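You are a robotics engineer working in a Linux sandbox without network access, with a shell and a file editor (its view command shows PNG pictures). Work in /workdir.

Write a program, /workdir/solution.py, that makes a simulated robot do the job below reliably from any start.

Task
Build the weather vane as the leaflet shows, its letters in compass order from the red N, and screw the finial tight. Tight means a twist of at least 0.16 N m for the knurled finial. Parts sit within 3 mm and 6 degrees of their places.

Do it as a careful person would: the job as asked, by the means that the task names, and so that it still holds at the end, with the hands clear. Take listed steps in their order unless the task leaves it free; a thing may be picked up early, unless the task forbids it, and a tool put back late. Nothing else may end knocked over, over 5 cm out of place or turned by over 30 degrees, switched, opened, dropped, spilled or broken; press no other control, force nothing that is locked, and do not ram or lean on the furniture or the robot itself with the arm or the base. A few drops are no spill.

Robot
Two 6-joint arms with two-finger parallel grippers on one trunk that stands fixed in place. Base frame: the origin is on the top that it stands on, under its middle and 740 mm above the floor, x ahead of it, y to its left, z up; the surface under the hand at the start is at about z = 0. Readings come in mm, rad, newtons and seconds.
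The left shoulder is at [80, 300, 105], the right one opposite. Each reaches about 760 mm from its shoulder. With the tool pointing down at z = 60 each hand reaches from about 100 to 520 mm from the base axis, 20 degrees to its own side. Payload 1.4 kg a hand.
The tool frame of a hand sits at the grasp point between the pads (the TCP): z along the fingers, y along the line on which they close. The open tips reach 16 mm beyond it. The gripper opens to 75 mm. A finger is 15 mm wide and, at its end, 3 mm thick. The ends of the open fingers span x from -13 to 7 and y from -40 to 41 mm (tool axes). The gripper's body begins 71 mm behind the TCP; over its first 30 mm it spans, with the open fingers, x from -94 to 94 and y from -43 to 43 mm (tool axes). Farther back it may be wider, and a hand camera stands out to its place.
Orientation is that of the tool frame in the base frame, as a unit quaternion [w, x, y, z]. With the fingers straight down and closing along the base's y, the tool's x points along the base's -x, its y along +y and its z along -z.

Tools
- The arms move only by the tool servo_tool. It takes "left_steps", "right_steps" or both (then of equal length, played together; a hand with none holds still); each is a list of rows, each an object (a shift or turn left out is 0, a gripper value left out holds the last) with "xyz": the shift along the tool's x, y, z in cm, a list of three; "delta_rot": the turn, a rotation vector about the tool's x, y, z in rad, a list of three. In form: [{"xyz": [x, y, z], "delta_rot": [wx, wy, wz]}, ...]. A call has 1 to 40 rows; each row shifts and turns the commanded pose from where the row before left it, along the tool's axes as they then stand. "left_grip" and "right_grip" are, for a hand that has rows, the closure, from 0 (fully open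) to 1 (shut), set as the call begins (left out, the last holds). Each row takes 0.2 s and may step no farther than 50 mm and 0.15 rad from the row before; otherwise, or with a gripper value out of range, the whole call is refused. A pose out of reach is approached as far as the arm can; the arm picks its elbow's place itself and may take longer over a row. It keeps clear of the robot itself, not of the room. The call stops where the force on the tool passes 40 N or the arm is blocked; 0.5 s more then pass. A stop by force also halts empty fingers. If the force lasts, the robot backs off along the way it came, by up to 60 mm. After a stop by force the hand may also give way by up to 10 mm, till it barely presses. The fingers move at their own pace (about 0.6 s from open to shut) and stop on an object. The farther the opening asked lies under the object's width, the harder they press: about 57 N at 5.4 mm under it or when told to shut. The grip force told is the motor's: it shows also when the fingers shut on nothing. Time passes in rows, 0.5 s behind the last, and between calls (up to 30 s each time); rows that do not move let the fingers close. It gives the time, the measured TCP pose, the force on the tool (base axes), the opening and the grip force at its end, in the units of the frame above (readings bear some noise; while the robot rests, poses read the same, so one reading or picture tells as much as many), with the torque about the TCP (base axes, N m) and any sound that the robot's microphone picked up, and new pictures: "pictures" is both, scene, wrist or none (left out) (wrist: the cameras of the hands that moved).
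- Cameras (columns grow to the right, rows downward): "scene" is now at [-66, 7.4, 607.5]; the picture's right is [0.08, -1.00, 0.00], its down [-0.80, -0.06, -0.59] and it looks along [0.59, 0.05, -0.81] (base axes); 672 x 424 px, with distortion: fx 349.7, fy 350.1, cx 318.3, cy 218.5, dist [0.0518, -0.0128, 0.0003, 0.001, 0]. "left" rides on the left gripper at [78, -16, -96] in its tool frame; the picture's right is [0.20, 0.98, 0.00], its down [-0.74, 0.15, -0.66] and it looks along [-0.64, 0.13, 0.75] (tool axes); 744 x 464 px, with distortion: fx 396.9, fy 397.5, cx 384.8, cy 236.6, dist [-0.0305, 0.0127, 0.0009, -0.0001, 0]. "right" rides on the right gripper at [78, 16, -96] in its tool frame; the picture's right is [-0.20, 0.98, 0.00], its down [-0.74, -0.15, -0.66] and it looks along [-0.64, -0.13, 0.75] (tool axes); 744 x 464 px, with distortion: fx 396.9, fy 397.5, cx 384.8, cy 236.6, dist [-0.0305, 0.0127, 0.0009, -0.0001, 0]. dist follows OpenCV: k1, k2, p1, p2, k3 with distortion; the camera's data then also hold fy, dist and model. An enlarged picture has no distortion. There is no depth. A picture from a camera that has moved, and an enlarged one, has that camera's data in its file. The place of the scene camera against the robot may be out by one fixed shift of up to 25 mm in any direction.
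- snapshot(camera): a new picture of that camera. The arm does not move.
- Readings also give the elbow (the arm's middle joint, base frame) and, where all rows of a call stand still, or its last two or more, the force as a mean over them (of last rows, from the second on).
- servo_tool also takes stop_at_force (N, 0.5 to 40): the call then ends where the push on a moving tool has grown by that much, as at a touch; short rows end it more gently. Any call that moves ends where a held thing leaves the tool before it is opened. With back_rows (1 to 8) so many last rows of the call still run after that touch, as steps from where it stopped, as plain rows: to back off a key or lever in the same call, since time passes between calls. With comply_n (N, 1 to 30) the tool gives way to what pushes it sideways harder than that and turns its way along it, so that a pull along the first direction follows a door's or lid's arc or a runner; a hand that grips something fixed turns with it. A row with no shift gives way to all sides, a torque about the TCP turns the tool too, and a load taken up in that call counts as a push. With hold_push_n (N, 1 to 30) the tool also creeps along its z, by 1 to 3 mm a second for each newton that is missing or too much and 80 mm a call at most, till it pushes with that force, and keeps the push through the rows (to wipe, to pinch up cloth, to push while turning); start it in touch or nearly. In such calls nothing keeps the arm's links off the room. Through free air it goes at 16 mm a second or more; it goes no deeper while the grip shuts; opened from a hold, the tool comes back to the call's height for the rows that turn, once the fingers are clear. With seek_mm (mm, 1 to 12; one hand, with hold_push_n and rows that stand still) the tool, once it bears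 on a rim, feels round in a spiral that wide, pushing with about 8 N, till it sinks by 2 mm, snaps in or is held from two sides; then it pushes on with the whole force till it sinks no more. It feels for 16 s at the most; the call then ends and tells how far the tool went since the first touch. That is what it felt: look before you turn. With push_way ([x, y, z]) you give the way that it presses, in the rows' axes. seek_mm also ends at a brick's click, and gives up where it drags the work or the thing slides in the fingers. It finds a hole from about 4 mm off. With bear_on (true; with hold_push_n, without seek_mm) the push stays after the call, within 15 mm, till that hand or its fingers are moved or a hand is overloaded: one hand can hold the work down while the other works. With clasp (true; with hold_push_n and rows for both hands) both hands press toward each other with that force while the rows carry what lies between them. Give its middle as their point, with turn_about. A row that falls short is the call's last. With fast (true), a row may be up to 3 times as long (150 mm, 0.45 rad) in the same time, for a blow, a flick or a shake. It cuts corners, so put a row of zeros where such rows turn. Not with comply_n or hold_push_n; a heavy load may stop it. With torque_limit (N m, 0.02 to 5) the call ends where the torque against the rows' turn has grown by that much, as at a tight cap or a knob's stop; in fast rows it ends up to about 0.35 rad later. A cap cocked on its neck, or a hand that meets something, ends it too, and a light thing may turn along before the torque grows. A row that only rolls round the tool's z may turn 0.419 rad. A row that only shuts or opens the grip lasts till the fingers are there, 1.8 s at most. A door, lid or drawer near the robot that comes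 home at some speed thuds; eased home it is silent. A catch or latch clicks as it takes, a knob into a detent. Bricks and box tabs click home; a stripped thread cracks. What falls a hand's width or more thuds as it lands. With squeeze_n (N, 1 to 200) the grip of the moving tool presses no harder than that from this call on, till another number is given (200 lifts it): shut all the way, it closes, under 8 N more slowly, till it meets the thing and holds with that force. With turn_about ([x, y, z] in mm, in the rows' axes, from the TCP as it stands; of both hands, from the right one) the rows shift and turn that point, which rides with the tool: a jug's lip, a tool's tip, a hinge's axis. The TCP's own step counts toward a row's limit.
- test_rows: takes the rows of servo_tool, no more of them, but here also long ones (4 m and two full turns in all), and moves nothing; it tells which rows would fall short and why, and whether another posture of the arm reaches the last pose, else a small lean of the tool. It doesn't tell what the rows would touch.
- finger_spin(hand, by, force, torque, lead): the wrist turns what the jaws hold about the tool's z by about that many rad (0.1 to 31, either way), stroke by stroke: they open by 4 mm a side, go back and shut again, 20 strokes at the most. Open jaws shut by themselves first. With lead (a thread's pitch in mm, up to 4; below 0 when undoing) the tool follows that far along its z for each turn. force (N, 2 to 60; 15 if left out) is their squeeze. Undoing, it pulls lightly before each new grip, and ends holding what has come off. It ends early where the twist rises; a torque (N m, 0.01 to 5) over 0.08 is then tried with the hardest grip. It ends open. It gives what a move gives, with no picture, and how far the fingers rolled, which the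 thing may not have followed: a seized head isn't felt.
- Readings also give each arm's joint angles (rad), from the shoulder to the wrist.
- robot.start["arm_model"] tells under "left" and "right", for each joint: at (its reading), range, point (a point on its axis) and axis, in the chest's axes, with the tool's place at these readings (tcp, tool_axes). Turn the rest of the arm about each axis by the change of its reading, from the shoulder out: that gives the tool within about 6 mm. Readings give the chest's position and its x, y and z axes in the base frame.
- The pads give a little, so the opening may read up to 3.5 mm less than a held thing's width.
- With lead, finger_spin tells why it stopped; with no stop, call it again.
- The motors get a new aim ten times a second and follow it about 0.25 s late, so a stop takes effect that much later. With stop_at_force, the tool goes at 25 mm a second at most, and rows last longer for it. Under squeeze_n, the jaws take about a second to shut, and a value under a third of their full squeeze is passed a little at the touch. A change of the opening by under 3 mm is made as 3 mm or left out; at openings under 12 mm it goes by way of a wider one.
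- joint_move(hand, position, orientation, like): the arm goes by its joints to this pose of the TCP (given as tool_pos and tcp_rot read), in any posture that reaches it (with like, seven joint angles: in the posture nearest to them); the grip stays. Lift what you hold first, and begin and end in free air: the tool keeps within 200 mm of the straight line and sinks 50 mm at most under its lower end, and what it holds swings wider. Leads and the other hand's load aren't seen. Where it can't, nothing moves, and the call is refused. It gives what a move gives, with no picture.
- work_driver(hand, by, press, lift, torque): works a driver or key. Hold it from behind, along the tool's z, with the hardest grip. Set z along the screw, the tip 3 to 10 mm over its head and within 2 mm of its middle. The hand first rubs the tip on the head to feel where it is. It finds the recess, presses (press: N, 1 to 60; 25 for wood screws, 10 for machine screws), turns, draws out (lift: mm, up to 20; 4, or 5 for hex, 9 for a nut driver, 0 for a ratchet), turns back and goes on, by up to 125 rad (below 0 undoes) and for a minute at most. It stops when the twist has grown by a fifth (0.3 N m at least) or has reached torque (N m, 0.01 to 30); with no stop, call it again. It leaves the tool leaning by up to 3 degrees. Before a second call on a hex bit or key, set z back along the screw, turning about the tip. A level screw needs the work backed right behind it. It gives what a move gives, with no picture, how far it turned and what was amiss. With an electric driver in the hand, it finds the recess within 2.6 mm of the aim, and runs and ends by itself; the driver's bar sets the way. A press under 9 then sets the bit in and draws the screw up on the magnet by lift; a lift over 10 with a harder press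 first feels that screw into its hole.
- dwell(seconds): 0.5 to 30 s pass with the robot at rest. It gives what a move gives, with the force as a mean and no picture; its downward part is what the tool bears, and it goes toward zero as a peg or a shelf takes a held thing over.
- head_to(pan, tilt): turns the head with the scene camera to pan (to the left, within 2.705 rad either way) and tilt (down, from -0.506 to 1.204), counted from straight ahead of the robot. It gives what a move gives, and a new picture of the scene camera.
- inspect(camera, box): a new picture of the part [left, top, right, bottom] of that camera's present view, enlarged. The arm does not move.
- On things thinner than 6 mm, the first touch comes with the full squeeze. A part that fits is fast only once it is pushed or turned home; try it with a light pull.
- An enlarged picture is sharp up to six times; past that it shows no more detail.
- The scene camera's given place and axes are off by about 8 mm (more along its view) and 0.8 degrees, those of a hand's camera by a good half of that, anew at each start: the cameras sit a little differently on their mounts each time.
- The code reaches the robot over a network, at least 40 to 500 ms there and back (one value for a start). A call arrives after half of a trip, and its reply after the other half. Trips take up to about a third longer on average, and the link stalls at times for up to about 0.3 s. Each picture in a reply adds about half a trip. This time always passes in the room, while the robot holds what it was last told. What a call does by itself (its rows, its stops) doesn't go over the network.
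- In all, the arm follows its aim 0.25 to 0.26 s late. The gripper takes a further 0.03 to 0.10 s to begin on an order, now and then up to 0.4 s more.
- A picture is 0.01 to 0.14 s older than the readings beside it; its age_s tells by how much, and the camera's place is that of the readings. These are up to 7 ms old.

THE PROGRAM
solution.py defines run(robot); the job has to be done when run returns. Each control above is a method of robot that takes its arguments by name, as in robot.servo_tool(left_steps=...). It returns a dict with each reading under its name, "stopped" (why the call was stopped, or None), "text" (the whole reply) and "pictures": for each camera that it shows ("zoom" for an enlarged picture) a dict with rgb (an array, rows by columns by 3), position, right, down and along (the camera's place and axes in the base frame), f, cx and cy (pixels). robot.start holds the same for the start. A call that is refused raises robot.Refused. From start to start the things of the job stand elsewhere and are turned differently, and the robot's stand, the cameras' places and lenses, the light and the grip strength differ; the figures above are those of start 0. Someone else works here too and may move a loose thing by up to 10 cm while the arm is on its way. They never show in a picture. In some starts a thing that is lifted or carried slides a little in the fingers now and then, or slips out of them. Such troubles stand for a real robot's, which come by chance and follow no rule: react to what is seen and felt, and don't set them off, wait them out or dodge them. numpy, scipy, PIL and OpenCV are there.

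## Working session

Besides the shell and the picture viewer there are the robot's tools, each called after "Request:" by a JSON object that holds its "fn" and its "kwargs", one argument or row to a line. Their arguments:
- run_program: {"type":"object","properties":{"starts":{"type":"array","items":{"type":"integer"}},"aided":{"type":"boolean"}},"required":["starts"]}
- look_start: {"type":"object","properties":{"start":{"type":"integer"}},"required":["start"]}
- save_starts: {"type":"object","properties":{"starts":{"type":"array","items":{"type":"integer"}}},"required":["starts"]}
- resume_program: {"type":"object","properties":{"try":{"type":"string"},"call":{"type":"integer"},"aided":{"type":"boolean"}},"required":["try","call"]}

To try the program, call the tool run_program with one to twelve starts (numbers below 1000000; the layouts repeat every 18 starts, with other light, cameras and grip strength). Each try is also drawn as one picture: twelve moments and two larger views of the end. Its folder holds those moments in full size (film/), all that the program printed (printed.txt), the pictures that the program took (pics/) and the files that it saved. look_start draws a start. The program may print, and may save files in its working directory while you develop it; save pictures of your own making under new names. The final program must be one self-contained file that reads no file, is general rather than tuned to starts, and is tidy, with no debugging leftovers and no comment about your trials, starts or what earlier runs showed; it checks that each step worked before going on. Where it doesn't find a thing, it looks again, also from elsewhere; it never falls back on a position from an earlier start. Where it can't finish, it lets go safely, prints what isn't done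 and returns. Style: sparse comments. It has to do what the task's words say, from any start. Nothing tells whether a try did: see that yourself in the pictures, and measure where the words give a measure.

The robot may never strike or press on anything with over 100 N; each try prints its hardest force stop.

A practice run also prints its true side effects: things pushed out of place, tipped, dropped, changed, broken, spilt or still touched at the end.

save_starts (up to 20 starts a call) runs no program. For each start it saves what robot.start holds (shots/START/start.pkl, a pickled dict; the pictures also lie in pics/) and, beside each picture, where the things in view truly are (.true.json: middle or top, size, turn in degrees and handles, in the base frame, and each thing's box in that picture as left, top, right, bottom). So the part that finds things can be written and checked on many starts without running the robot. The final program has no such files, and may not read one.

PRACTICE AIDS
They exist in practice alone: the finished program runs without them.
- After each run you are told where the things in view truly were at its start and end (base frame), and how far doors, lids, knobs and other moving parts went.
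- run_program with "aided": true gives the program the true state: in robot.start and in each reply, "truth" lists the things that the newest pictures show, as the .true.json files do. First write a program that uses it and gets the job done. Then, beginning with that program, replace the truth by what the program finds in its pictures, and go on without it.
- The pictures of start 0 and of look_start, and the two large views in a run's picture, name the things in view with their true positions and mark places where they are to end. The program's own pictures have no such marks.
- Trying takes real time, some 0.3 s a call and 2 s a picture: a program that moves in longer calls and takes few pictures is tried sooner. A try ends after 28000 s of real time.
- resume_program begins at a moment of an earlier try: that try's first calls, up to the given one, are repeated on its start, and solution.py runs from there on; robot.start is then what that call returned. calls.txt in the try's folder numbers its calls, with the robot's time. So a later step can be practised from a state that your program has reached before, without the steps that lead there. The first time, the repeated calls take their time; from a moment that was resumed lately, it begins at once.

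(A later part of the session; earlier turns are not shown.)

Request:
{"fn": "run_program", "kwargs": {
  "starts": [0]
}}

```text
start 0: the program ran to its end; ended at 11 s after 13 calls; force stops 0; side effects: none; picture: runs/003_start0/film.png
truly, at the start (base frame, mm): weather vane foot middle [394.0, 93.0, 126.0], turned 110.0 degrees; long sleeve middle [373.0, 213.0, 25.0], turned 117.0 degrees; four-way hub middle [595.0, 72.0, 11.0], turned 19.0 degrees; north letter middle [393.0, 380.0, 44.0], turned 67.0 degrees; east letter middle [275.0, 430.0, 44.0], turned 67.0 degrees; south letter middle [452.0, 356.0, 44.0], turned 67.0 degrees; west letter middle [334.0, 405.0, 44.0], turned 67.0 degrees; long sleeve middle [152.0, 165.0, 25.0], turned -125.0 degrees; three-way hub middle [186.0, 92.0, 11.0], turned -77.0 degrees; wind cup middle [329.0, -304.0, 9.0], turned -79.0 degrees; wind cup middle [266.0, -49.0, 9.0], turned -25.0 degrees; wind cup middle [476.0, -160.0, 29.0], turned -133.0 degrees; brass sleeve middle [518.0, 103.0, 20.0], turned -14.0 degrees; copper fish pointer middle [524.0, -289.0, 16.0], turned 171.0 degrees; knurled finial middle [109.0, -124.0, 14.0], turned 162.0 degrees; letter rack middle [356.0, 375.0, 16.0], turned 67.0 degrees
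truly, at the end (base frame, mm): weather vane foot middle [394.0, 93.0, 126.0], turned 110.0 degrees; long sleeve middle [373.0, 213.0, 25.0], turned 117.0 degrees; four-way hub middle [595.0, 72.0, 11.0], turned 19.0 degrees; north letter middle [393.0, 380.0, 44.0], turned 67.0 degrees; east letter middle [275.0, 430.0, 44.0], turned 67.0 degrees; south letter middle [452.0, 356.0, 44.0], turned 67.0 degrees; west letter middle [334.0, 405.0, 44.0], turned 67.0 degrees; long sleeve middle [152.0, 165.0, 25.0], turned -125.0 degrees; three-way hub middle [186.0, 92.0, 11.0], turned -77.0 degrees; wind cup middle [329.0, -304.0, 9.0], turned -79.0 degrees; wind cup middle [266.0, -49.0, 9.0], turned -25.0 degrees; wind cup middle [476.0, -160.0, 29.0], turned -133.0 degrees; brass sleeve middle [518.0, 103.0, 20.0], turned -14.0 degrees; copper fish pointer middle [524.0, -289.0, 16.0], turned 171.0 degrees; knurled finial middle [109.0, -124.0, 14.0], turned 162.0 degrees; letter rack middle [356.0, 375.0, 16.0], turned 67.0 degrees
left [398, 294, 220] -> [398.3, 294.3, 152.7] [-0.6 -0.6  0.1] [-5.5, -0.3, -4.1] None 1.1
time_s: 1.1
left_tool_pos: [398.3, 294.3, 152.7]
left_tcp_rot: [0.005, -0.001, 1.0, -0.005]
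left_ft_force: [-5.5, -0.3, -4.1]
left_wrist_torque: [0.02, -0.04, -0.01]
left_gripper_width: 74.9
left_grip_force: 0.1
left_joint angles: [0.009, 0.442, 0.0, 1.171, 1.518, 1.56, 0.012]
left_elbow: [192.9, 299.1, 344.1]
left hand out of reach, approached as far as the arm can: row 2 (row 2: joint 4 at its end (1 is at the shoulder); short by 33.0 mm and 0.0 rad)
right_tool_pos: [398.2, -294.2, 121.6]
right_tcp_rot: [-0.01, 0.002, 1.0, 0.006]
right_ft_force: [-0.5, 0.0, -0.1]
right_wrist_torque: [0.01, -0.02, 0.01]
right_gripper_width: 74.9
right_grip_force: 0.1
right_joint angles: [0.009, 0.452, 0.0, 1.285, 1.422, 1.559, 0.012]
right_elbow: [194.9, -299.0, 341.9]
left joints allow a turn about the tool's z of: [2.094, -2.094]
chest position: [0.1, 0.1, 104.9]
chest axes: [[1.0, 0.0, 0.0], [0.0, 1.0, 0.0], [0.0, 0.0, 1.0]]
head pan, tilt: [0.079, 0.939]
left [150, 620, 220] -> [323.1, 399.3, 170.4] [ -0.2   0.3 -47.6] [5.1, 2.7, 2.4] None 2.6
right [398, -294, 220] -> [403.3, -294.4, 148.3] [ 0.8 -0.9 -0.2] [-4.7, -0.1, -1.9] None 3.6
right [150, -620, 220] -> [321.9, -398.9, 170.5] [ 0.3 -0.  47.2] [4.7, -1.3, 2.1] None 5.2
dict_keys(['stopped', 'text', 'time_s', 'left_tool_pos', 'left_tcp_rot', 'left_ft_force', 'left_wrist_torque', 'left_gripper_width', 'left_grip_force', 'left_joint angles', 'left_elbow', 'right_tool_pos', 'right_tcp_rot', 'right_ft_force', 'right_wrist_torque', 'right_gripper_width', 'right_grip_force', 'right_joint angles', 'right_elbow', 'chest position', 'chest axes', 'head pan, tilt', 'pictures'])
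1.85 times; it has an f, cx and cy of its own
{'position': array([-54.1,  51.1, 643.5]), 'right': array([ 0.4347, -0.9006,  0.    ]), 'down': array([-0.5101, -0.2462, -0.8242]), 'along': array([ 0.7422,  0.3583, -0.5664]), 'f': 646.5, 'cx': 297.0, 'cy': 217.5, 'age_s': 0.033} (422, 672, 3)
```

View /workdir/runs/003_start0/film.png

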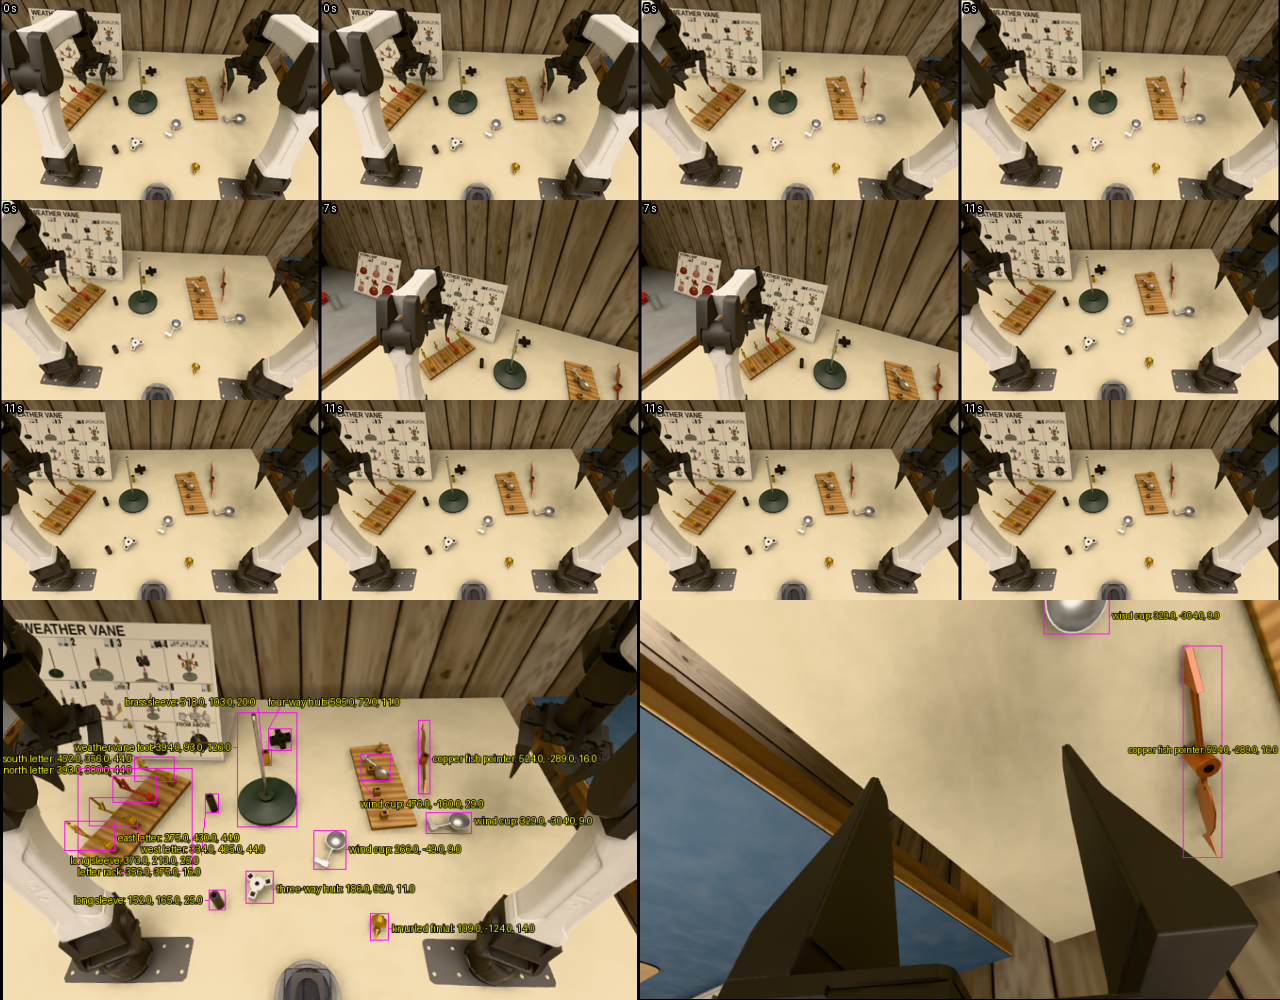

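```bash
mkdir -p /workdir/src /workdir/dev; cd /workdir; cat > src/a_kin.py <<'EOF'
import math
import numpy as np
import cv2
from scipy.spatial.transform import Rotation as Rot

EX, EY, EZ = np.eye(3)
SIDE = {'left': 1.0, 'right': -1.0}
OTHER = {'left': 'right', 'right': 'left'}


# ---------------------------------------------------------------- geometry

def vec(*a):
    return np.array(a, float)


def norm(v):
    return float(np.linalg.norm(v))


def unit(v):
    v = np.asarray(v, float)
    return v / (np.linalg.norm(v) + 1e-12)


def wrap(a, period=2 * math.pi):
    return (a + period / 2) % period - period / 2


def rot(v):
    return cv2.Rodrigues(np.asarray(v, float).reshape(3, 1))[0]


def rotvec(R):
    return Rot.from_matrix(R).as_rotvec()


def rx(a):
    c, s = math.cos(a), math.sin(a)
    return np.array([[1, 0, 0], [0, c, -s], [0, s, c]])


def ry(a):
    c, s = math.cos(a), math.sin(a)
    return np.array([[c, 0, s], [0, 1, 0], [-s, 0, c]])


def rz(a):
    c, s = math.cos(a), math.sin(a)
    return np.array([[c, -s, 0], [s, c, 0], [0, 0, 1]])


def pose(p=(0, 0, 0), R=None):
    T = np.eye(4)
    T[:3, 3] = p
    if R is not None:
        T[:3, :3] = R
    return T


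def inv(T):
    return pose(-T[:3, :3].T @ T[:3, 3], T[:3, :3].T)


def apply(T, P):
    return np.asarray(P, float) @ T[:3, :3].T + T[:3, 3]


def shifted(T, d):
    return pose(T[:3, 3] + d, T[:3, :3])


def turned(T, v, about):
    R = rot(v)
    return pose(about + R @ (T[:3, 3] - about), R @ T[:3, :3])


def tool_rot(azimuth, lean=0.0, roll=0.0):
    """Fingers down, swung out by lean toward azimuth, then rolled about their own axis."""
    return rz(azimuth) @ ry(math.pi - lean) @ rz(roll)


# ---------------------------------------------------------------- arm kinematics

BASE_X, BASE_Y, SHOULDER_R, SHOULDER_Z = 60.0, 300.0, 20.0, 104.9
UPPER, FORE, FORE_BEND, WRIST = 264.05, 252.25, 0.2400, 73.9
TCP_IN_WRIST = vec(44.0, 0.0, 166.35)
Q_LOW = vec(-2.583, -1.536, 0.035, -1.536, -1.536, -2.059)
Q_HIGH = vec(2.583, 2.059, 3.054, 1.536, 1.536, 2.059)


def base_of(hand):
    return vec(BASE_X, BASE_Y * SIDE[hand], 0.0)


def arm_points(hand, q):
    """Shoulder, elbow, wrist pitch joint, wrist centre and the tool pose."""
    A = rz(q[0])
    s = base_of(hand) + A @ vec(SHOULDER_R, 0, SHOULDER_Z)
    e = s + A @ vec(math.sin(q[1]), 0, math.cos(q[1])) * UPPER
    a = q[1] + q[2] - FORE_BEND
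    w = e + A @ vec(math.sin(a), 0, math.cos(a)) * FORE
    H = A @ ry(q[1] + q[2] + q[3])
    c = w + H[:, 2] * WRIST
    R = H @ rx(q[4]) @ rz(q[5])
    return s, e, w, c, pose(c + R @ TCP_IN_WRIST, R)


def fk(hand, q):
    return arm_points(hand, q)[4]


def ik(hand, T):
    R = T[:3, :3]
    c = T[:3, 3] - R @ TCP_IN_WRIST - base_of(hand)
    q0 = math.atan2(c[1], c[0])
    M = rz(-q0) @ R
    q4 = -math.asin(max(-1.0, min(1.0, M[1, 2])))
    pitch = math.atan2(M[0, 2], M[2, 2])
    if pitch < -0.5:
        pitch += 2 * math.pi
    q5 = math.atan2(M[1, 0], M[1, 1])
    r = math.hypot(c[0], c[1]) - SHOULDER_R - WRIST * math.sin(pitch)
    z = c[2] - SHOULDER_Z - WRIST * math.cos(pitch)
    k = (r * r + z * z - UPPER ** 2 - FORE ** 2) / (2 * UPPER * FORE)
    if abs(k) >= 1:
        return None
    b = math.acos(k)
    q1 = math.atan2(r, z) - math.atan2(FORE * math.sin(b), UPPER + FORE * math.cos(b))
    q2 = b + FORE_BEND
    return vec(q0, q1, q2, pitch - q1 - q2, q4, q5)


def joint_margin(q):
    if q is None:
        return -1.0
    return float(min((q - Q_LOW).min(), (Q_HIGH - q).min(), q[2] - FORE_BEND - 0.2))
EOF
cat > dev/t_kin.py <<'EOF'
import sys,pickle; sys.path.insert(0,'src')
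from a_kin import *
for i in (0,5,16):
  s=pickle.load(open(f'shots/{i}/start.pkl','rb'))
  for h in SIDE:
    qq=s[h+'_tcp_rot'];T=pose(s[h+'_tool_pos'],Rot.from_quat([*qq[1:],qq[0]]).as_matrix())
    q=ik(h,T);print(h,np.round(q,3),s[h+'_joint angles'],np.abs(fk(h,q)-T).max(), s['chest position'], s['arm_model'][h]['point'][0])
for lean in (0,15,30,45,60,75,90):
    print('lean',lean)
    for z in (15,60,130,200,270,300,330):
        rs=[r for r in range(0,800,10) if joint_margin(ik('left',pose([60+r,300,z],tool_rot(0,math.radians(lean)))))>0.06]
        print('  z',z,(min(rs),max(rs)) if rs else None,end='')
    print()
EOF
python3 dev/t_kin.py
```

```text
left [-0.01   0.441  1.333  1.38   0.01  -0.012] [0.01, 0.44, 0.0, 1.333, 1.381, 1.56, 0.012] 1.7053025658242404e-13 [0.1, 0.1, 104.9] [60.0, 300.0, -40.9]
right [ 0.009  0.452  1.285  1.424 -0.012  0.013] [0.009, 0.452, 0.0, 1.285, 1.424, 1.559, 0.012] 5.684341886080802e-14 [0.1, 0.1, 104.9] [60.0, -300.0, -40.9]
left [-0.01   0.44   1.324  1.391  0.01  -0.015] [0.009, 0.44, 0.0, 1.325, 1.391, 1.56, 0.014] 5.684341886080802e-14 [0.1, -0.1, 105.0] [60.0, 300.0, -40.9]
right [ 0.009  0.453  1.282  1.428 -0.008  0.013] [0.009, 0.452, 0.0, 1.285, 1.426, 1.56, 0.012] 5.684341886080802e-14 [0.1, -0.1, 105.0] [60.0, -300.0, -40.9]
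left [ 1.09   0.386  1.426  1.33  -0.011  1.074] [-1.089, 0.387, 0.0, 1.424, 1.332, 1.581, -1.073] 5.684341886080802e-14 [0.1, -0.1, 104.9] [60.0, 300.0, -40.9]
right [ 0.008  0.453  1.281  1.427 -0.01   0.016] [0.009, 0.454, 0.0, 1.283, 1.426, 1.56, 0.016] 1.1368683772161603e-13 [0.1, -0.1, 104.9] [60.0, -300.0, -40.9]
lean 0
  z 15 (0, 460)  z 60 (20, 430)  z 130 (100, 350)  z 200 None  z 270 None  z 300 None  z 330 None
lean 15
  z 15 (20, 520)  z 60 (30, 510)  z 130 (70, 470)  z 200 (160, 380)  z 270 None  z 300 None  z 330 None
lean 30
  z 15 (70, 590)  z 60 (50, 570)  z 130 (60, 540)  z 200 (100, 490)  z 270 (190, 410)  z 300 None  z 330 None
lean 45
  z 15 (140, 650)  z 60 (120, 640)  z 130 (90, 610)  z 200 (90, 570)  z 270 (110, 510)  z 300 (140, 480)  z 330 (170, 440)
lean 60
  z 15 (280, 710)  z 60 (180, 700)  z 130 (140, 680)  z 200 (130, 650)  z 270 (130, 600)  z 300 (130, 570)  z 330 (130, 540)
lean 75
  z 15 (340, 750)  z 60 (330, 740)  z 130 (210, 730)  z 200 (160, 710)  z 270 (150, 670)  z 300 (150, 650)  z 330 (150, 630)
lean 90
  z 15 (530, 770)  z 60 (460, 770)  z 130 (340, 760)  z 200 (230, 750)  z 270 (170, 720)  z 300 (170, 710)  z 330 (170, 690)
```

```bash
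cd /workdir; cat > dev/xlib.py <<'EOF'
import pickle, time
def qR(q): return Rot.from_quat([q[1],q[2],q[3],q[0]]).as_matrix()
D=math.radians
class X:
    def __init__(s,robot):
        s.robot=robot; s.r=robot.start; s.cmd={h:s.T(h) for h in SIDE}; s.log=[]
    def T(s,h): return pose(s.r[h+'_tool_pos'],qR(s.r[h+'_tcp_rot']))
    def rows(s,path):
        out=[]
        for A,B in zip(path,path[1:]):
            d=inv(A)@B
            out.append({'xyz':[float(v) for v in d[:3,3]/10],'delta_rot':[float(v) for v in rotvec(d[:3,:3])]})
        return out
    def jpath(s,h,A,B):
        qa,qb=ik(h,A),ik(h,B)
        for n in range(1,200):
            P=[fk(h,qa+(qb-qa)*i/n) for i in range(n+1)]
            if all(norm((inv(a)@b)[:3,3])<45 and norm(rotvec((inv(a)@b)[:3,:3]))<0.14 for a,b in zip(P,P[1:])): return P
    def lpath(s,A,B,step=40):
        rv=rotvec(A[:3,:3].T@B[:3,:3]); n=int(max(1,np.ceil(norm(B[:3,3]-A[:3,3])/step),np.ceil(norm(rv)/0.13)))
        return [pose(A[:3,3]+(B[:3,3]-A[:3,3])*i/n,A[:3,:3]@rot(rv*i/n)) for i in range(n+1)]
    def show(s,h,B,tag=''):
        T=s.T(h)
        print(tag,h,np.round(B[:3,3]),'err',np.round(T[:3,3]-B[:3,3],1),np.round(np.degrees(rotvec(T[:3,:3]@B[:3,:3].T)),1),'F',s.r[h+'_ft_force'],'w',s.r[h+'_gripper_width'],s.r['stopped'],s.r['time_s'],[l for l in s.r['text'].split('\n') if 'reach' in l or 'sound' in l or 'heard' in l])
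    def go(s,h,B,joint=True,frm='cmd',step=40,**k):
        A=s.cmd[h] if frm=='cmd' else s.T(h)
        R=s.rows(s.jpath(h,A,B) if joint else s.lpath(A,B,step))
        while R:
            s.r=s.robot.servo_tool(**{h+'_steps':R[:40]},**k); R=R[40:]
        s.cmd[h]=B
        s.show(h,B)
EOF
cat > dev/e1.py <<'EOF'
def run(robot):
    x=X(robot)
    t0=time.time()
    for h in SIDE:
        x.go(h,fk(h,vec(1.5*SIDE[h],-0.3,1.6,1.3,0,0)))
    for i in range(3):
        x.go('right',x.cmd['right'])
    for i in range(6):
        x.go('right',shifted(x.cmd['right'],vec(0,0,1)))
    for i in range(6):
        x.go('right',shifted(x.cmd['right'],vec(0,0,-1)))
    for i in range(6):
        x.go('right',shifted(x.cmd['right'],vec(1,0,0)))
    print('real',time.time()-t0);t0=time.time()
    r=robot.head_to(pan=0.45,tilt=0.6)
    for y in (165,225,285):
        for xx in (205,300):
            robot.inspect(camera='scene',box=[xx,y,xx+112,y+71])
    print('real',time.time()-t0)
    r=robot.head_to(pan=0.0,tilt=0.95)
EOF
cat src/a_kin.py dev/xlib.py dev/e1.py > solution.py
```

```text
(no output)
```

Request:
{"fn": "run_program", "kwargs": {
  "starts": [0]
}}

```text
start 0: the program ran to its end; ended at 32 s after 31 calls; force stops 0; side effects: none; picture: runs/004_start0/film.png
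truly, at the start (base frame, mm): weather vane foot middle [394.0, 93.0, 126.0], turned 110.0 degrees; long sleeve middle [373.0, 213.0, 25.0], turned 117.0 degrees; four-way hub middle [595.0, 72.0, 11.0], turned 19.0 degrees; north letter middle [393.0, 380.0, 44.0], turned 67.0 degrees; east letter middle [275.0, 430.0, 44.0], turned 67.0 degrees; south letter middle [452.0, 356.0, 44.0], turned 67.0 degrees; west letter middle [334.0, 405.0, 44.0], turned 67.0 degrees; long sleeve middle [152.0, 165.0, 25.0], turned -125.0 degrees; three-way hub middle [186.0, 92.0, 11.0], turned -77.0 degrees; wind cup middle [329.0, -304.0, 9.0], turned -79.0 degrees; wind cup middle [266.0, -49.0, 9.0], turned -25.0 degrees; wind cup middle [476.0, -160.0, 29.0], turned -133.0 degrees; brass sleeve middle [518.0, 103.0, 20.0], turned -14.0 degrees; copper fish pointer middle [524.0, -289.0, 16.0], turned 171.0 degrees; knurled finial middle [109.0, -124.0, 14.0], turned 162.0 degrees; letter rack middle [356.0, 375.0, 16.0], turned 67.0 degrees
truly, at the end (base frame, mm): weather vane foot middle [394.0, 93.0, 126.0], turned 110.0 degrees; long sleeve middle [373.0, 213.0, 25.0], turned 117.0 degrees; four-way hub middle [595.0, 72.0, 11.0], turned 19.0 degrees; north letter middle [393.0, 380.0, 44.0], turned 67.0 degrees; east letter middle [275.0, 430.0, 44.0], turned 67.0 degrees; south letter middle [452.0, 356.0, 44.0], turned 67.0 degrees; west letter middle [334.0, 405.0, 44.0], turned 67.0 degrees; long sleeve middle [152.0, 165.0, 25.0], turned -125.0 degrees; three-way hub middle [186.0, 92.0, 11.0], turned -77.0 degrees; wind cup middle [329.0, -304.0, 9.0], turned -79.0 degrees; wind cup middle [266.0, -49.0, 9.0], turned -25.0 degrees; wind cup middle [476.0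, -160.0, 29.0], turned -133.0 degrees; brass sleeve middle [518.0, 103.0, 20.0], turned -14.0 degrees; copper fish pointer middle [524.0, -289.0, 16.0], turned 171.0 degrees; knurled finial middle [109.0, -124.0, 14.0], turned 162.0 degrees; letter rack middle [356.0, 375.0, 16.0], turned 67.0 degrees
 left [ 78. 548. 252.] err [-0.3  0.5  1.5] [-0.3  0.3  0. ] F [0.7, 1.5, 1.9] w 74.9 None 3.1 []
 right [  78. -548.  252.] err [-1.   3.5  3. ] [ 0.5  0.3 -0.6] F [1.0, -2.2, 2.7] w 74.9 None 6.3 []
 right [  78. -548.  252.] err [-1.3  2.6  2.1] [ 0.6  0.4 -0.6] F [-0.3, -1.0, 4.2] w 74.9 None 7.2 []
 right [  78. -548.  252.] err [-1.3  2.6  2. ] [ 0.6  0.4 -0.6] F [1.0, -2.1, 4.0] w 74.9 None 8.2 []
 right [  78. -548.  252.] err [-1.3  2.7  2. ] [ 0.6  0.4 -0.6] F [-0.2, -1.8, 4.1] w 74.9 None 9.1 []
 right [  78. -548.  253.] err [-1.3  2.7  0.9] [ 0.6  0.4 -0.6] F [0.6, -1.1, 2.2] w 74.9 None 10.1 []
 right [  78. -548.  254.] err [-1.3  2.7 -0.1] [ 0.6  0.4 -0.6] F [0.3, -0.3, 2.0] w 74.9 None 11.0 []
 right [  78. -548.  255.] err [-1.3  2.7 -1.1] [ 0.6  0.4 -0.6] F [-0.3, 0.1, 0.5] w 74.9 None 12.0 []
 right [  78. -548.  256.] err [-1.3  2.6 -2.1] [ 0.6  0.4 -0.6] F [0.1, 1.4, -1.4] w 74.9 None 12.9 []
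 right [  78. -548.  257.] err [-1.3  2.6 -3. ] [ 0.6  0.4 -0.6] F [0.9, 0.9, -2.3] w 74.9 None 13.9 []
 right [  78. -548.  258.] err [-1.3  2.6 -3.9] [ 0.6  0.4 -0.6] F [0.0, 1.5, -3.8] w 74.9 None 14.8 []
 right [  78. -548.  257.] err [-1.3  2.5 -2.7] [ 0.6  0.4 -0.6] F [0.2, 2.8, -3.6] w 74.9 None 15.8 []
 right [  78. -548.  256.] err [-1.3  2.4 -1.7] [ 0.6  0.4 -0.6] F [0.0, 1.4, -1.6] w 74.9 None 16.8 []
 right [  78. -548.  255.] err [-1.3  2.4 -0.7] [ 0.6  0.4 -0.6] F [0.2, 0.4, -1.6] w 74.9 None 17.7 []
 right [  78. -548.  254.] err [-1.3  2.4  0.3] [ 0.4  0.4 -0.7] F [-0.5, 1.1, 1.1] w 74.9 None 18.7 []
 right [  78. -548.  253.] err [-1.3  2.2  1.3] [ 0.4  0.4 -0.7] F [0.9, -0.7, 2.4] w 74.9 None 19.6 []
 right [  78. -548.  252.] err [-0.7  2.1  1.7] [ 0.4  0.4 -0.5] F [-0.2, -2.6, 3.8] w 74.9 None 20.6 []
 right [  79. -548.  252.] err [-1.5  2.1  1.7] [ 0.4  0.4 -0.5] F [-1.6, -1.3, 3.5] w 74.9 None 21.5 []
 right [  80. -548.  252.] err [-1.7  1.9  1.5] [ 0.3  0.4 -0.4] F [-0.2, -1.0, 3.8] w 74.9 None 22.5 []
 right [  81. -548.  252.] err [-1.5  1.8  1.4] [ 0.4  0.4 -0. ] F [-0.8, -0.9, 1.7] w 74.9 None 23.4 []
 right [  82. -548.  252.] err [-1.5  2.1  1.4] [0.4 0.4 0.1] F [-1.6, -0.6, 3.2] w 74.9 None 24.4 []
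 right [  83. -548.  252.] err [-0.7  2.2  1.3] [0.4 0.3 0.3] F [-1.5, -1.3, 2.6] w 74.9 None 25.3 []
 right [  84. -548.  252.] err [-1.6  2.2  1.2] [0.5 0.2 0.2] F [-0.1, -1.6, 3.9] w 74.9 None 26.3 []
real 9.650780200958252
real 3.774026870727539
```

```bash
cd /workdir; python3 -c "
from PIL import Image;import glob
fs=sorted(glob.glob('runs/004_start0/pics/*zoom.png'))
W=Image.new('RGB',(672*2,424*3))
for j,f in enumerate(fs): W.paste(Image.open(f),((j%2)*672,(j//2)*424))
W.save('/tmp/m.png')"
```

```text
(no output)
```

View /tmp/m.png

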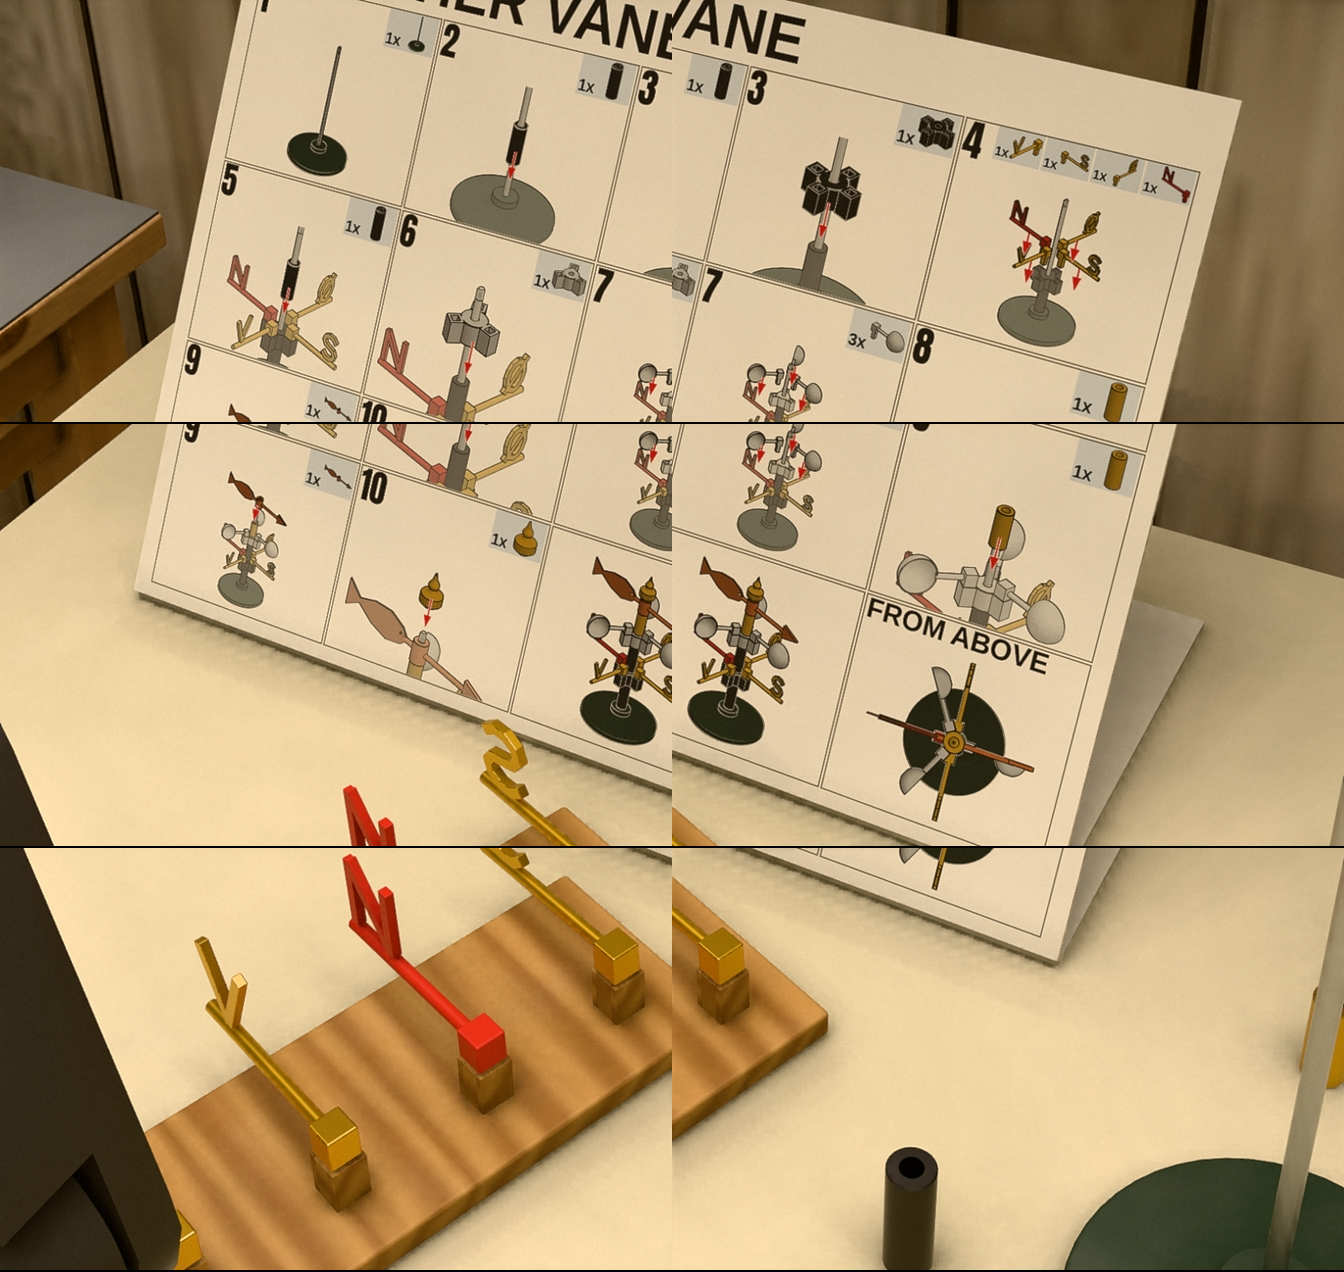

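```bash
cd /workdir; cat >> dev/xlib.py <<'EOF'
def cam_of(p):
    return pose(p['position'],np.array([p['right'],p['down'],p['along']]).T)
def zoom_at(x,cam,pic,P,half):
    c=apply(inv(cam_of(pic)),P); u=cv2.projectPoints(c[None],np.zeros(3),np.zeros(3),np.array([[pic['f'],0,pic['cx']],[0,pic['fy'],pic['cy']],[0,0,1]]),pic['dist'])[0].ravel()
    H,W=pic['rgb'].shape[:2]
    w=max(half/c[2]*pic['f'],H/12)*W/H; h=w*H/W
    u[0]=np.clip(u[0],w,W-w);u[1]=np.clip(u[1],h,H-h)
    return x.robot.inspect(camera=cam,box=[int(u[0]-w),int(u[1]-h),int(u[0]+w),int(u[1]+h)])
EOF
cat > dev/e2.py <<'EOF'
def run(robot):
    x=X(robot)
    x.go('left',fk('left',vec(1.5,-0.3,1.6,1.3,0,0)))
    x.go('right',fk('right',vec(0,-0.3,1.6,1.3,0,0)))
    r=robot.head_to(pan=-0.2,tilt=0.95); pic=r['pictures']['scene']
    k=0
    for roll,g in ((-90,0),(0,0),(90,0),(90,1),(0,1),(-45,1),(45,0)):
        T=pose([270,-20,230],tool_rot(D(85),D(85),D(roll)))
        print(ik('right',T))
        x.go('right',T,right_grip=g)
        z=zoom_at(x,'scene',pic,apply(T,[-10,0,-90]),125)
        pickle.dump((x.r,z['pictures']['zoom']),open(f'g{k}.pkl','wb'));k+=1
EOF
cat src/a_kin.py dev/xlib.py dev/e2.py > solution.py; cat > dev/mont.py <<'EOF'
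import sys,glob
from PIL import Image,ImageDraw
cols=int(sys.argv[1]); sc=float(sys.argv[2]); fs=[f for a in sys.argv[3:] for f in sorted(glob.glob(a))]
ims=[Image.open(f).convert('RGB') for f in fs]
w=int(max(i.width for i in ims)*sc);h=int(max(i.height for i in ims)*sc)
W=Image.new('RGB',(w*cols,h*((len(ims)+cols-1)//cols)))
for j,i in enumerate(ims):
    i=i.resize((int(i.width*sc),int(i.height*sc)),Image.LANCZOS); ImageDraw.Draw(i).text((3,3),fs[j].split('/')[-1][:-4],fill=(0,0,255)); W.paste(i,((j%cols)*w,(j//cols)*h))
W.save('/tmp/m.png');print(len(ims),W.size)
EOF
```

```text
(no output)
```

Request:
{"fn": "run_program", "kwargs": {
  "starts": [4]
}}

```text
start 4: the program ran to its end; ended at 29 s after 17 calls; force stops 0; side effects: none; picture: runs/005_start4/film.png
truly, at the start (base frame, mm): weather vane foot middle [516.0, -132.0, 126.0], turned 170.0 degrees; long sleeve middle [315.0, -174.0, 25.0], turned -97.0 degrees; four-way hub middle [379.0, -200.0, 11.0], turned 179.0 degrees; north letter middle [358.0, 162.0, 44.0], turned 109.0 degrees; east letter middle [237.0, 120.0, 44.0], turned 109.0 degrees; south letter middle [418.0, 183.0, 44.0], turned 109.0 degrees; west letter middle [297.0, 141.0, 44.0], turned 109.0 degrees; long sleeve middle [415.0, -17.0, 25.0], turned 124.0 degrees; three-way hub middle [327.0, -46.0, 11.0], turned 56.0 degrees; wind cup middle [263.0, -431.0, 9.0], turned 73.0 degrees; wind cup middle [207.0, -56.0, 9.0], turned -157.0 degrees; wind cup middle [572.0, -320.0, 9.0], turned -119.0 degrees; brass sleeve middle [253.0, -213.0, 20.0], turned 79.0 degrees; copper fish pointer middle [453.0, -452.0, 16.0], turned 0.0 degrees; knurled finial middle [172.0, -302.0, 14.0], turned 7.0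 degrees; wind cup rack middle [413.0, -373.0, 22.0], turned -89.0 degrees
truly, at the end (base frame, mm): weather vane foot middle [516.0, -132.0, 126.0], turned 170.0 degrees; long sleeve middle [315.0, -174.0, 25.0], turned -97.0 degrees; four-way hub middle [379.0, -200.0, 11.0], turned 179.0 degrees; north letter middle [358.0, 162.0, 44.0], turned 109.0 degrees; east letter middle [237.0, 120.0, 44.0], turned 109.0 degrees; south letter middle [418.0, 183.0, 44.0], turned 109.0 degrees; west letter middle [297.0, 141.0, 44.0], turned 109.0 degrees; long sleeve middle [415.0, -17.0, 25.0], turned 124.0 degrees; three-way hub middle [327.0, -46.0, 11.0], turned 56.0 degrees; wind cup middle [263.0, -431.0, 9.0], turned 73.0 degrees; wind cup middle [207.0, -56.0, 9.0], turned -157.0 degrees; brass sleeve middle [253.0, -213.0, 20.0], turned 79.0 degrees; copper fish pointer middle [453.0, -452.0, 16.0], turned 0.0 degrees; knurled finial middle [172.0, -302.0, 14.0], turned 7.0 degrees; letter rack middle [334.0, 133.0, 16.0], turned 109.0 degrees; wind cup rack middle [413.0, -373.0, 22.0], turned -89.0 degrees
 left [ 78. 548. 252.] err [ 0.9 -1.1  0.8] [-0.5  0.4  0.4] F [0.8, 1.5, 3.1] w 75.0 None 3.0 []
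 right [ 308. -300.  252.] err [-4.6  3.1  6.2] [0.7 0.1 0.1] F [0.5, 0.3, 3.3] w 75.0 None 4.8 []
[ 0.66407785 -0.56722749  2.67454091 -0.40904637 -0.81538713 -1.66383043]
 right [270. -20. 230.] err [ 4.6 -1.2 -8.1] [-1.   3.2 -1.6] F [3.3, 0.4, 1.2] w 75.0 None 11.2 []
[ 0.54490883 -0.43924988  2.42831068 -0.27127262 -0.93344401 -0.11843491]
 right [270. -20. 230.] err [-0.4  0.  -2. ] [-0.  -2.5 -0.3] F [-4.5, -0.1, -3.4] w 75.0 None 14.6 []
[ 0.43444233 -0.22205392  2.46300244 -0.49637067 -1.04250534  1.42032316]
 right [270. -20. 230.] err [0.8 1.9 3.8] [-0.2 -2.2 -0.2] F [-0.4, 1.5, 2.3] w 75.0 None 18.1 []
[ 0.43444233 -0.22205392  2.46300244 -0.49637067 -1.04250534  1.42032316]
 right [270. -20. 230.] err [0.9 2.  6. ] [ 0.3 -1.1 -0.1] F [0.6, 1.3, 1.5] w 0.0 None 19.7 []
[ 0.54490883 -0.43924988  2.42831068 -0.27127262 -0.93344401 -0.11843491]
 right [270. -20. 230.] err [-0.3 -0.9 -6.3] [0.1 1.5 0.2] F [-0.2, -0.7, -3.5] w 0.0 None 23.4 []
[ 0.63067054 -0.54716583  2.5379779  -0.28779626 -0.84851336 -0.88485516]
 right [270. -20. 230.] err [0.  0.1 2.4] [0.6 2.1 0.2] F [3.6, -0.6, 2.0] w 0.0 None 25.6 []
[ 0.46895847 -0.31354352  2.39936271 -0.3508117  -1.00848042  0.64611715]
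 right [270. -20. 230.] err [-2.5 -0.5 -9.6] [-0.9 -0.5 -0.2] F [-3.7, -0.6, -1.6] w 75.0 None 29.0 []
```

```bash
cd /workdir; ls runs/005_start4; python3 dev/mont.py 3 0.8 'runs/005_start4/pics/*zoom.png'
```

```text
calls.txt
film
film.png
g0.pkl
g1.pkl
g2.pkl
g3.pkl
g4.pkl
g5.pkl
g6.pkl
pics
printed.txt
solution.py
7 (1611, 1011)
```

View /tmp/m.png

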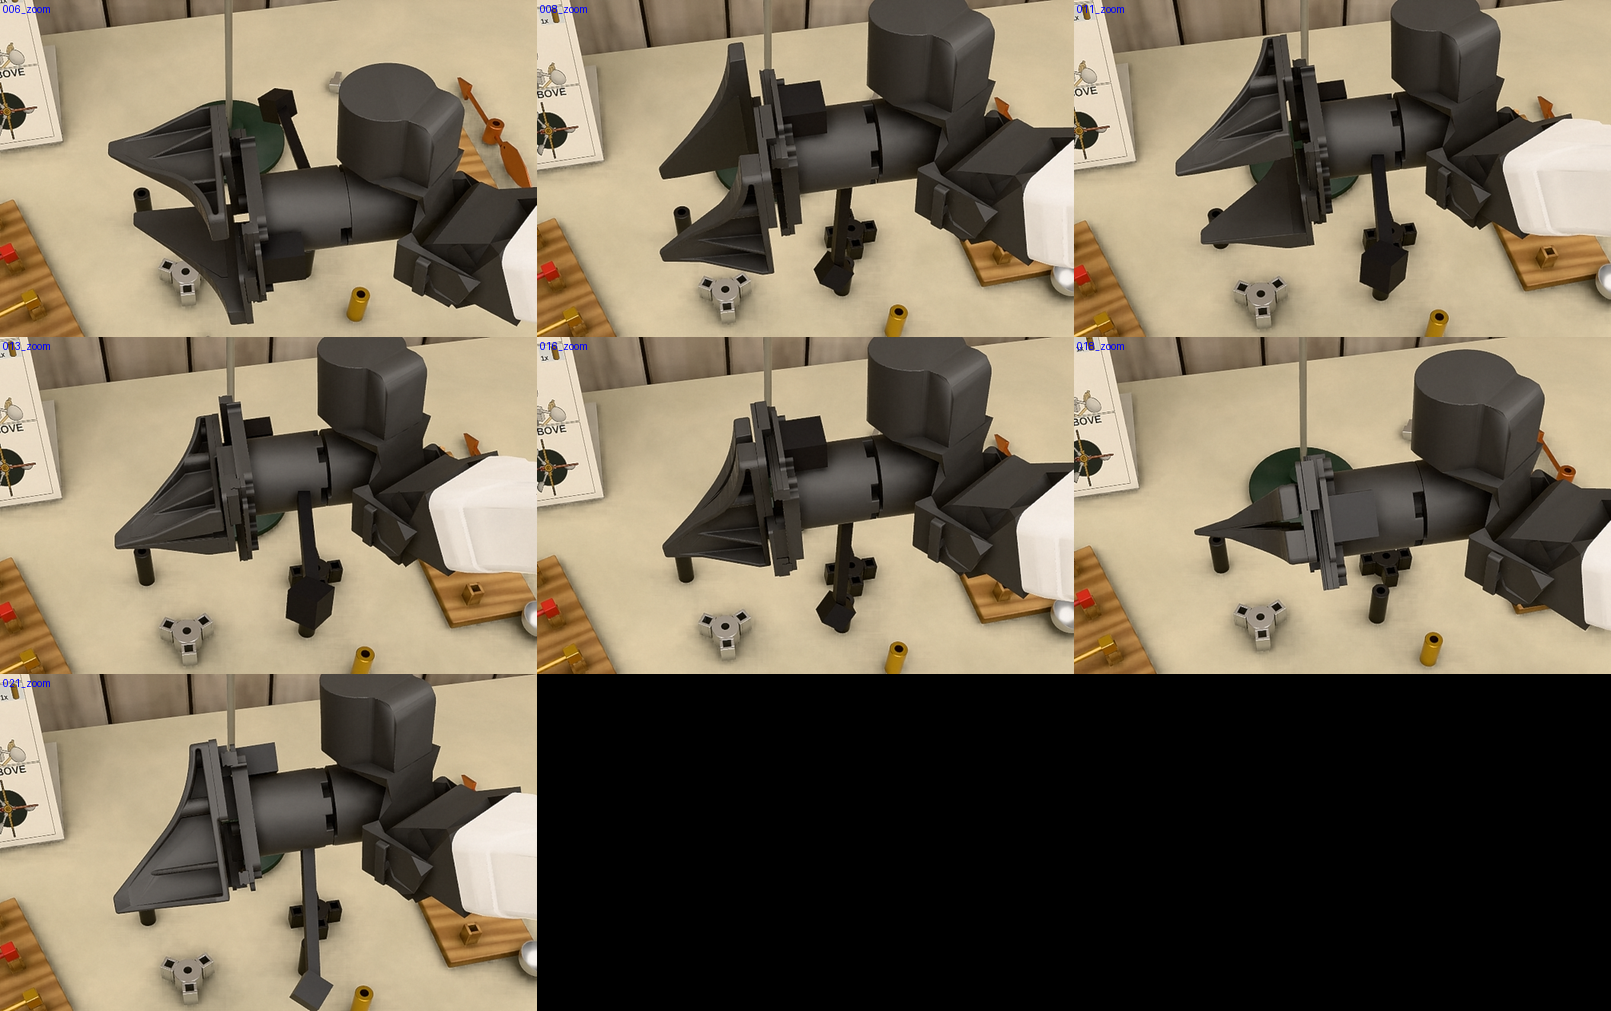

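```bash
cd /workdir; cat > dev/ov1.py <<'EOF'
import sys,pickle; sys.path.insert(0,'src')
from a_kin import *
exec(open('dev/xlib.py').read())
out=[]
for k in (0,2,5,6):
    r,z=pickle.load(open(f'runs/005_start4/g{k}.pkl','rb'))
    T=pose(r['right_tool_pos'],qR(r['right_tcp_rot'])); C=inv(cam_of(z))@T; w=r['right_gripper_width']/2
    im=cv2.resize(z['rgb'][:,:,::-1],None,fx=1.5,fy=1.5,interpolation=cv2.INTER_CUBIC)
    im=(255*(im/255.)**0.6).astype(np.uint8)
    def pr(P):
        c=apply(C,P); return (c[:,:2]/c[:,2:]*z['f']+[z['cx'],z['cy']])*1.5
    def pl(P,col): cv2.polylines(im,[np.int32(pr(np.array(P,float)))],True,col,1,cv2.LINE_AA)
    for s in (1,-1):
        pl([(7,s*w,16),(-5,s*w,16),(-88,s*w,-62),(0,s*w,-62)],(0,0,255))
    pl([(-94,-43,-71),(-94,43,-71),(0,43,-71),(0,-43,-71)],(0,255,0))
    pl([(-44,0,-71),(-44,0,-166)],(255,0,0)); pl([(78,16,-96),(80,16,-96),(80,16,-98)],(0,255,255))
    out.append(im[:, :760])
cv2.imwrite('/tmp/m.png',np.vstack([np.hstack(out[:2]),np.hstack(out[2:])]))
EOF
python3 dev/ov1.py
```

```text
(no output)
```

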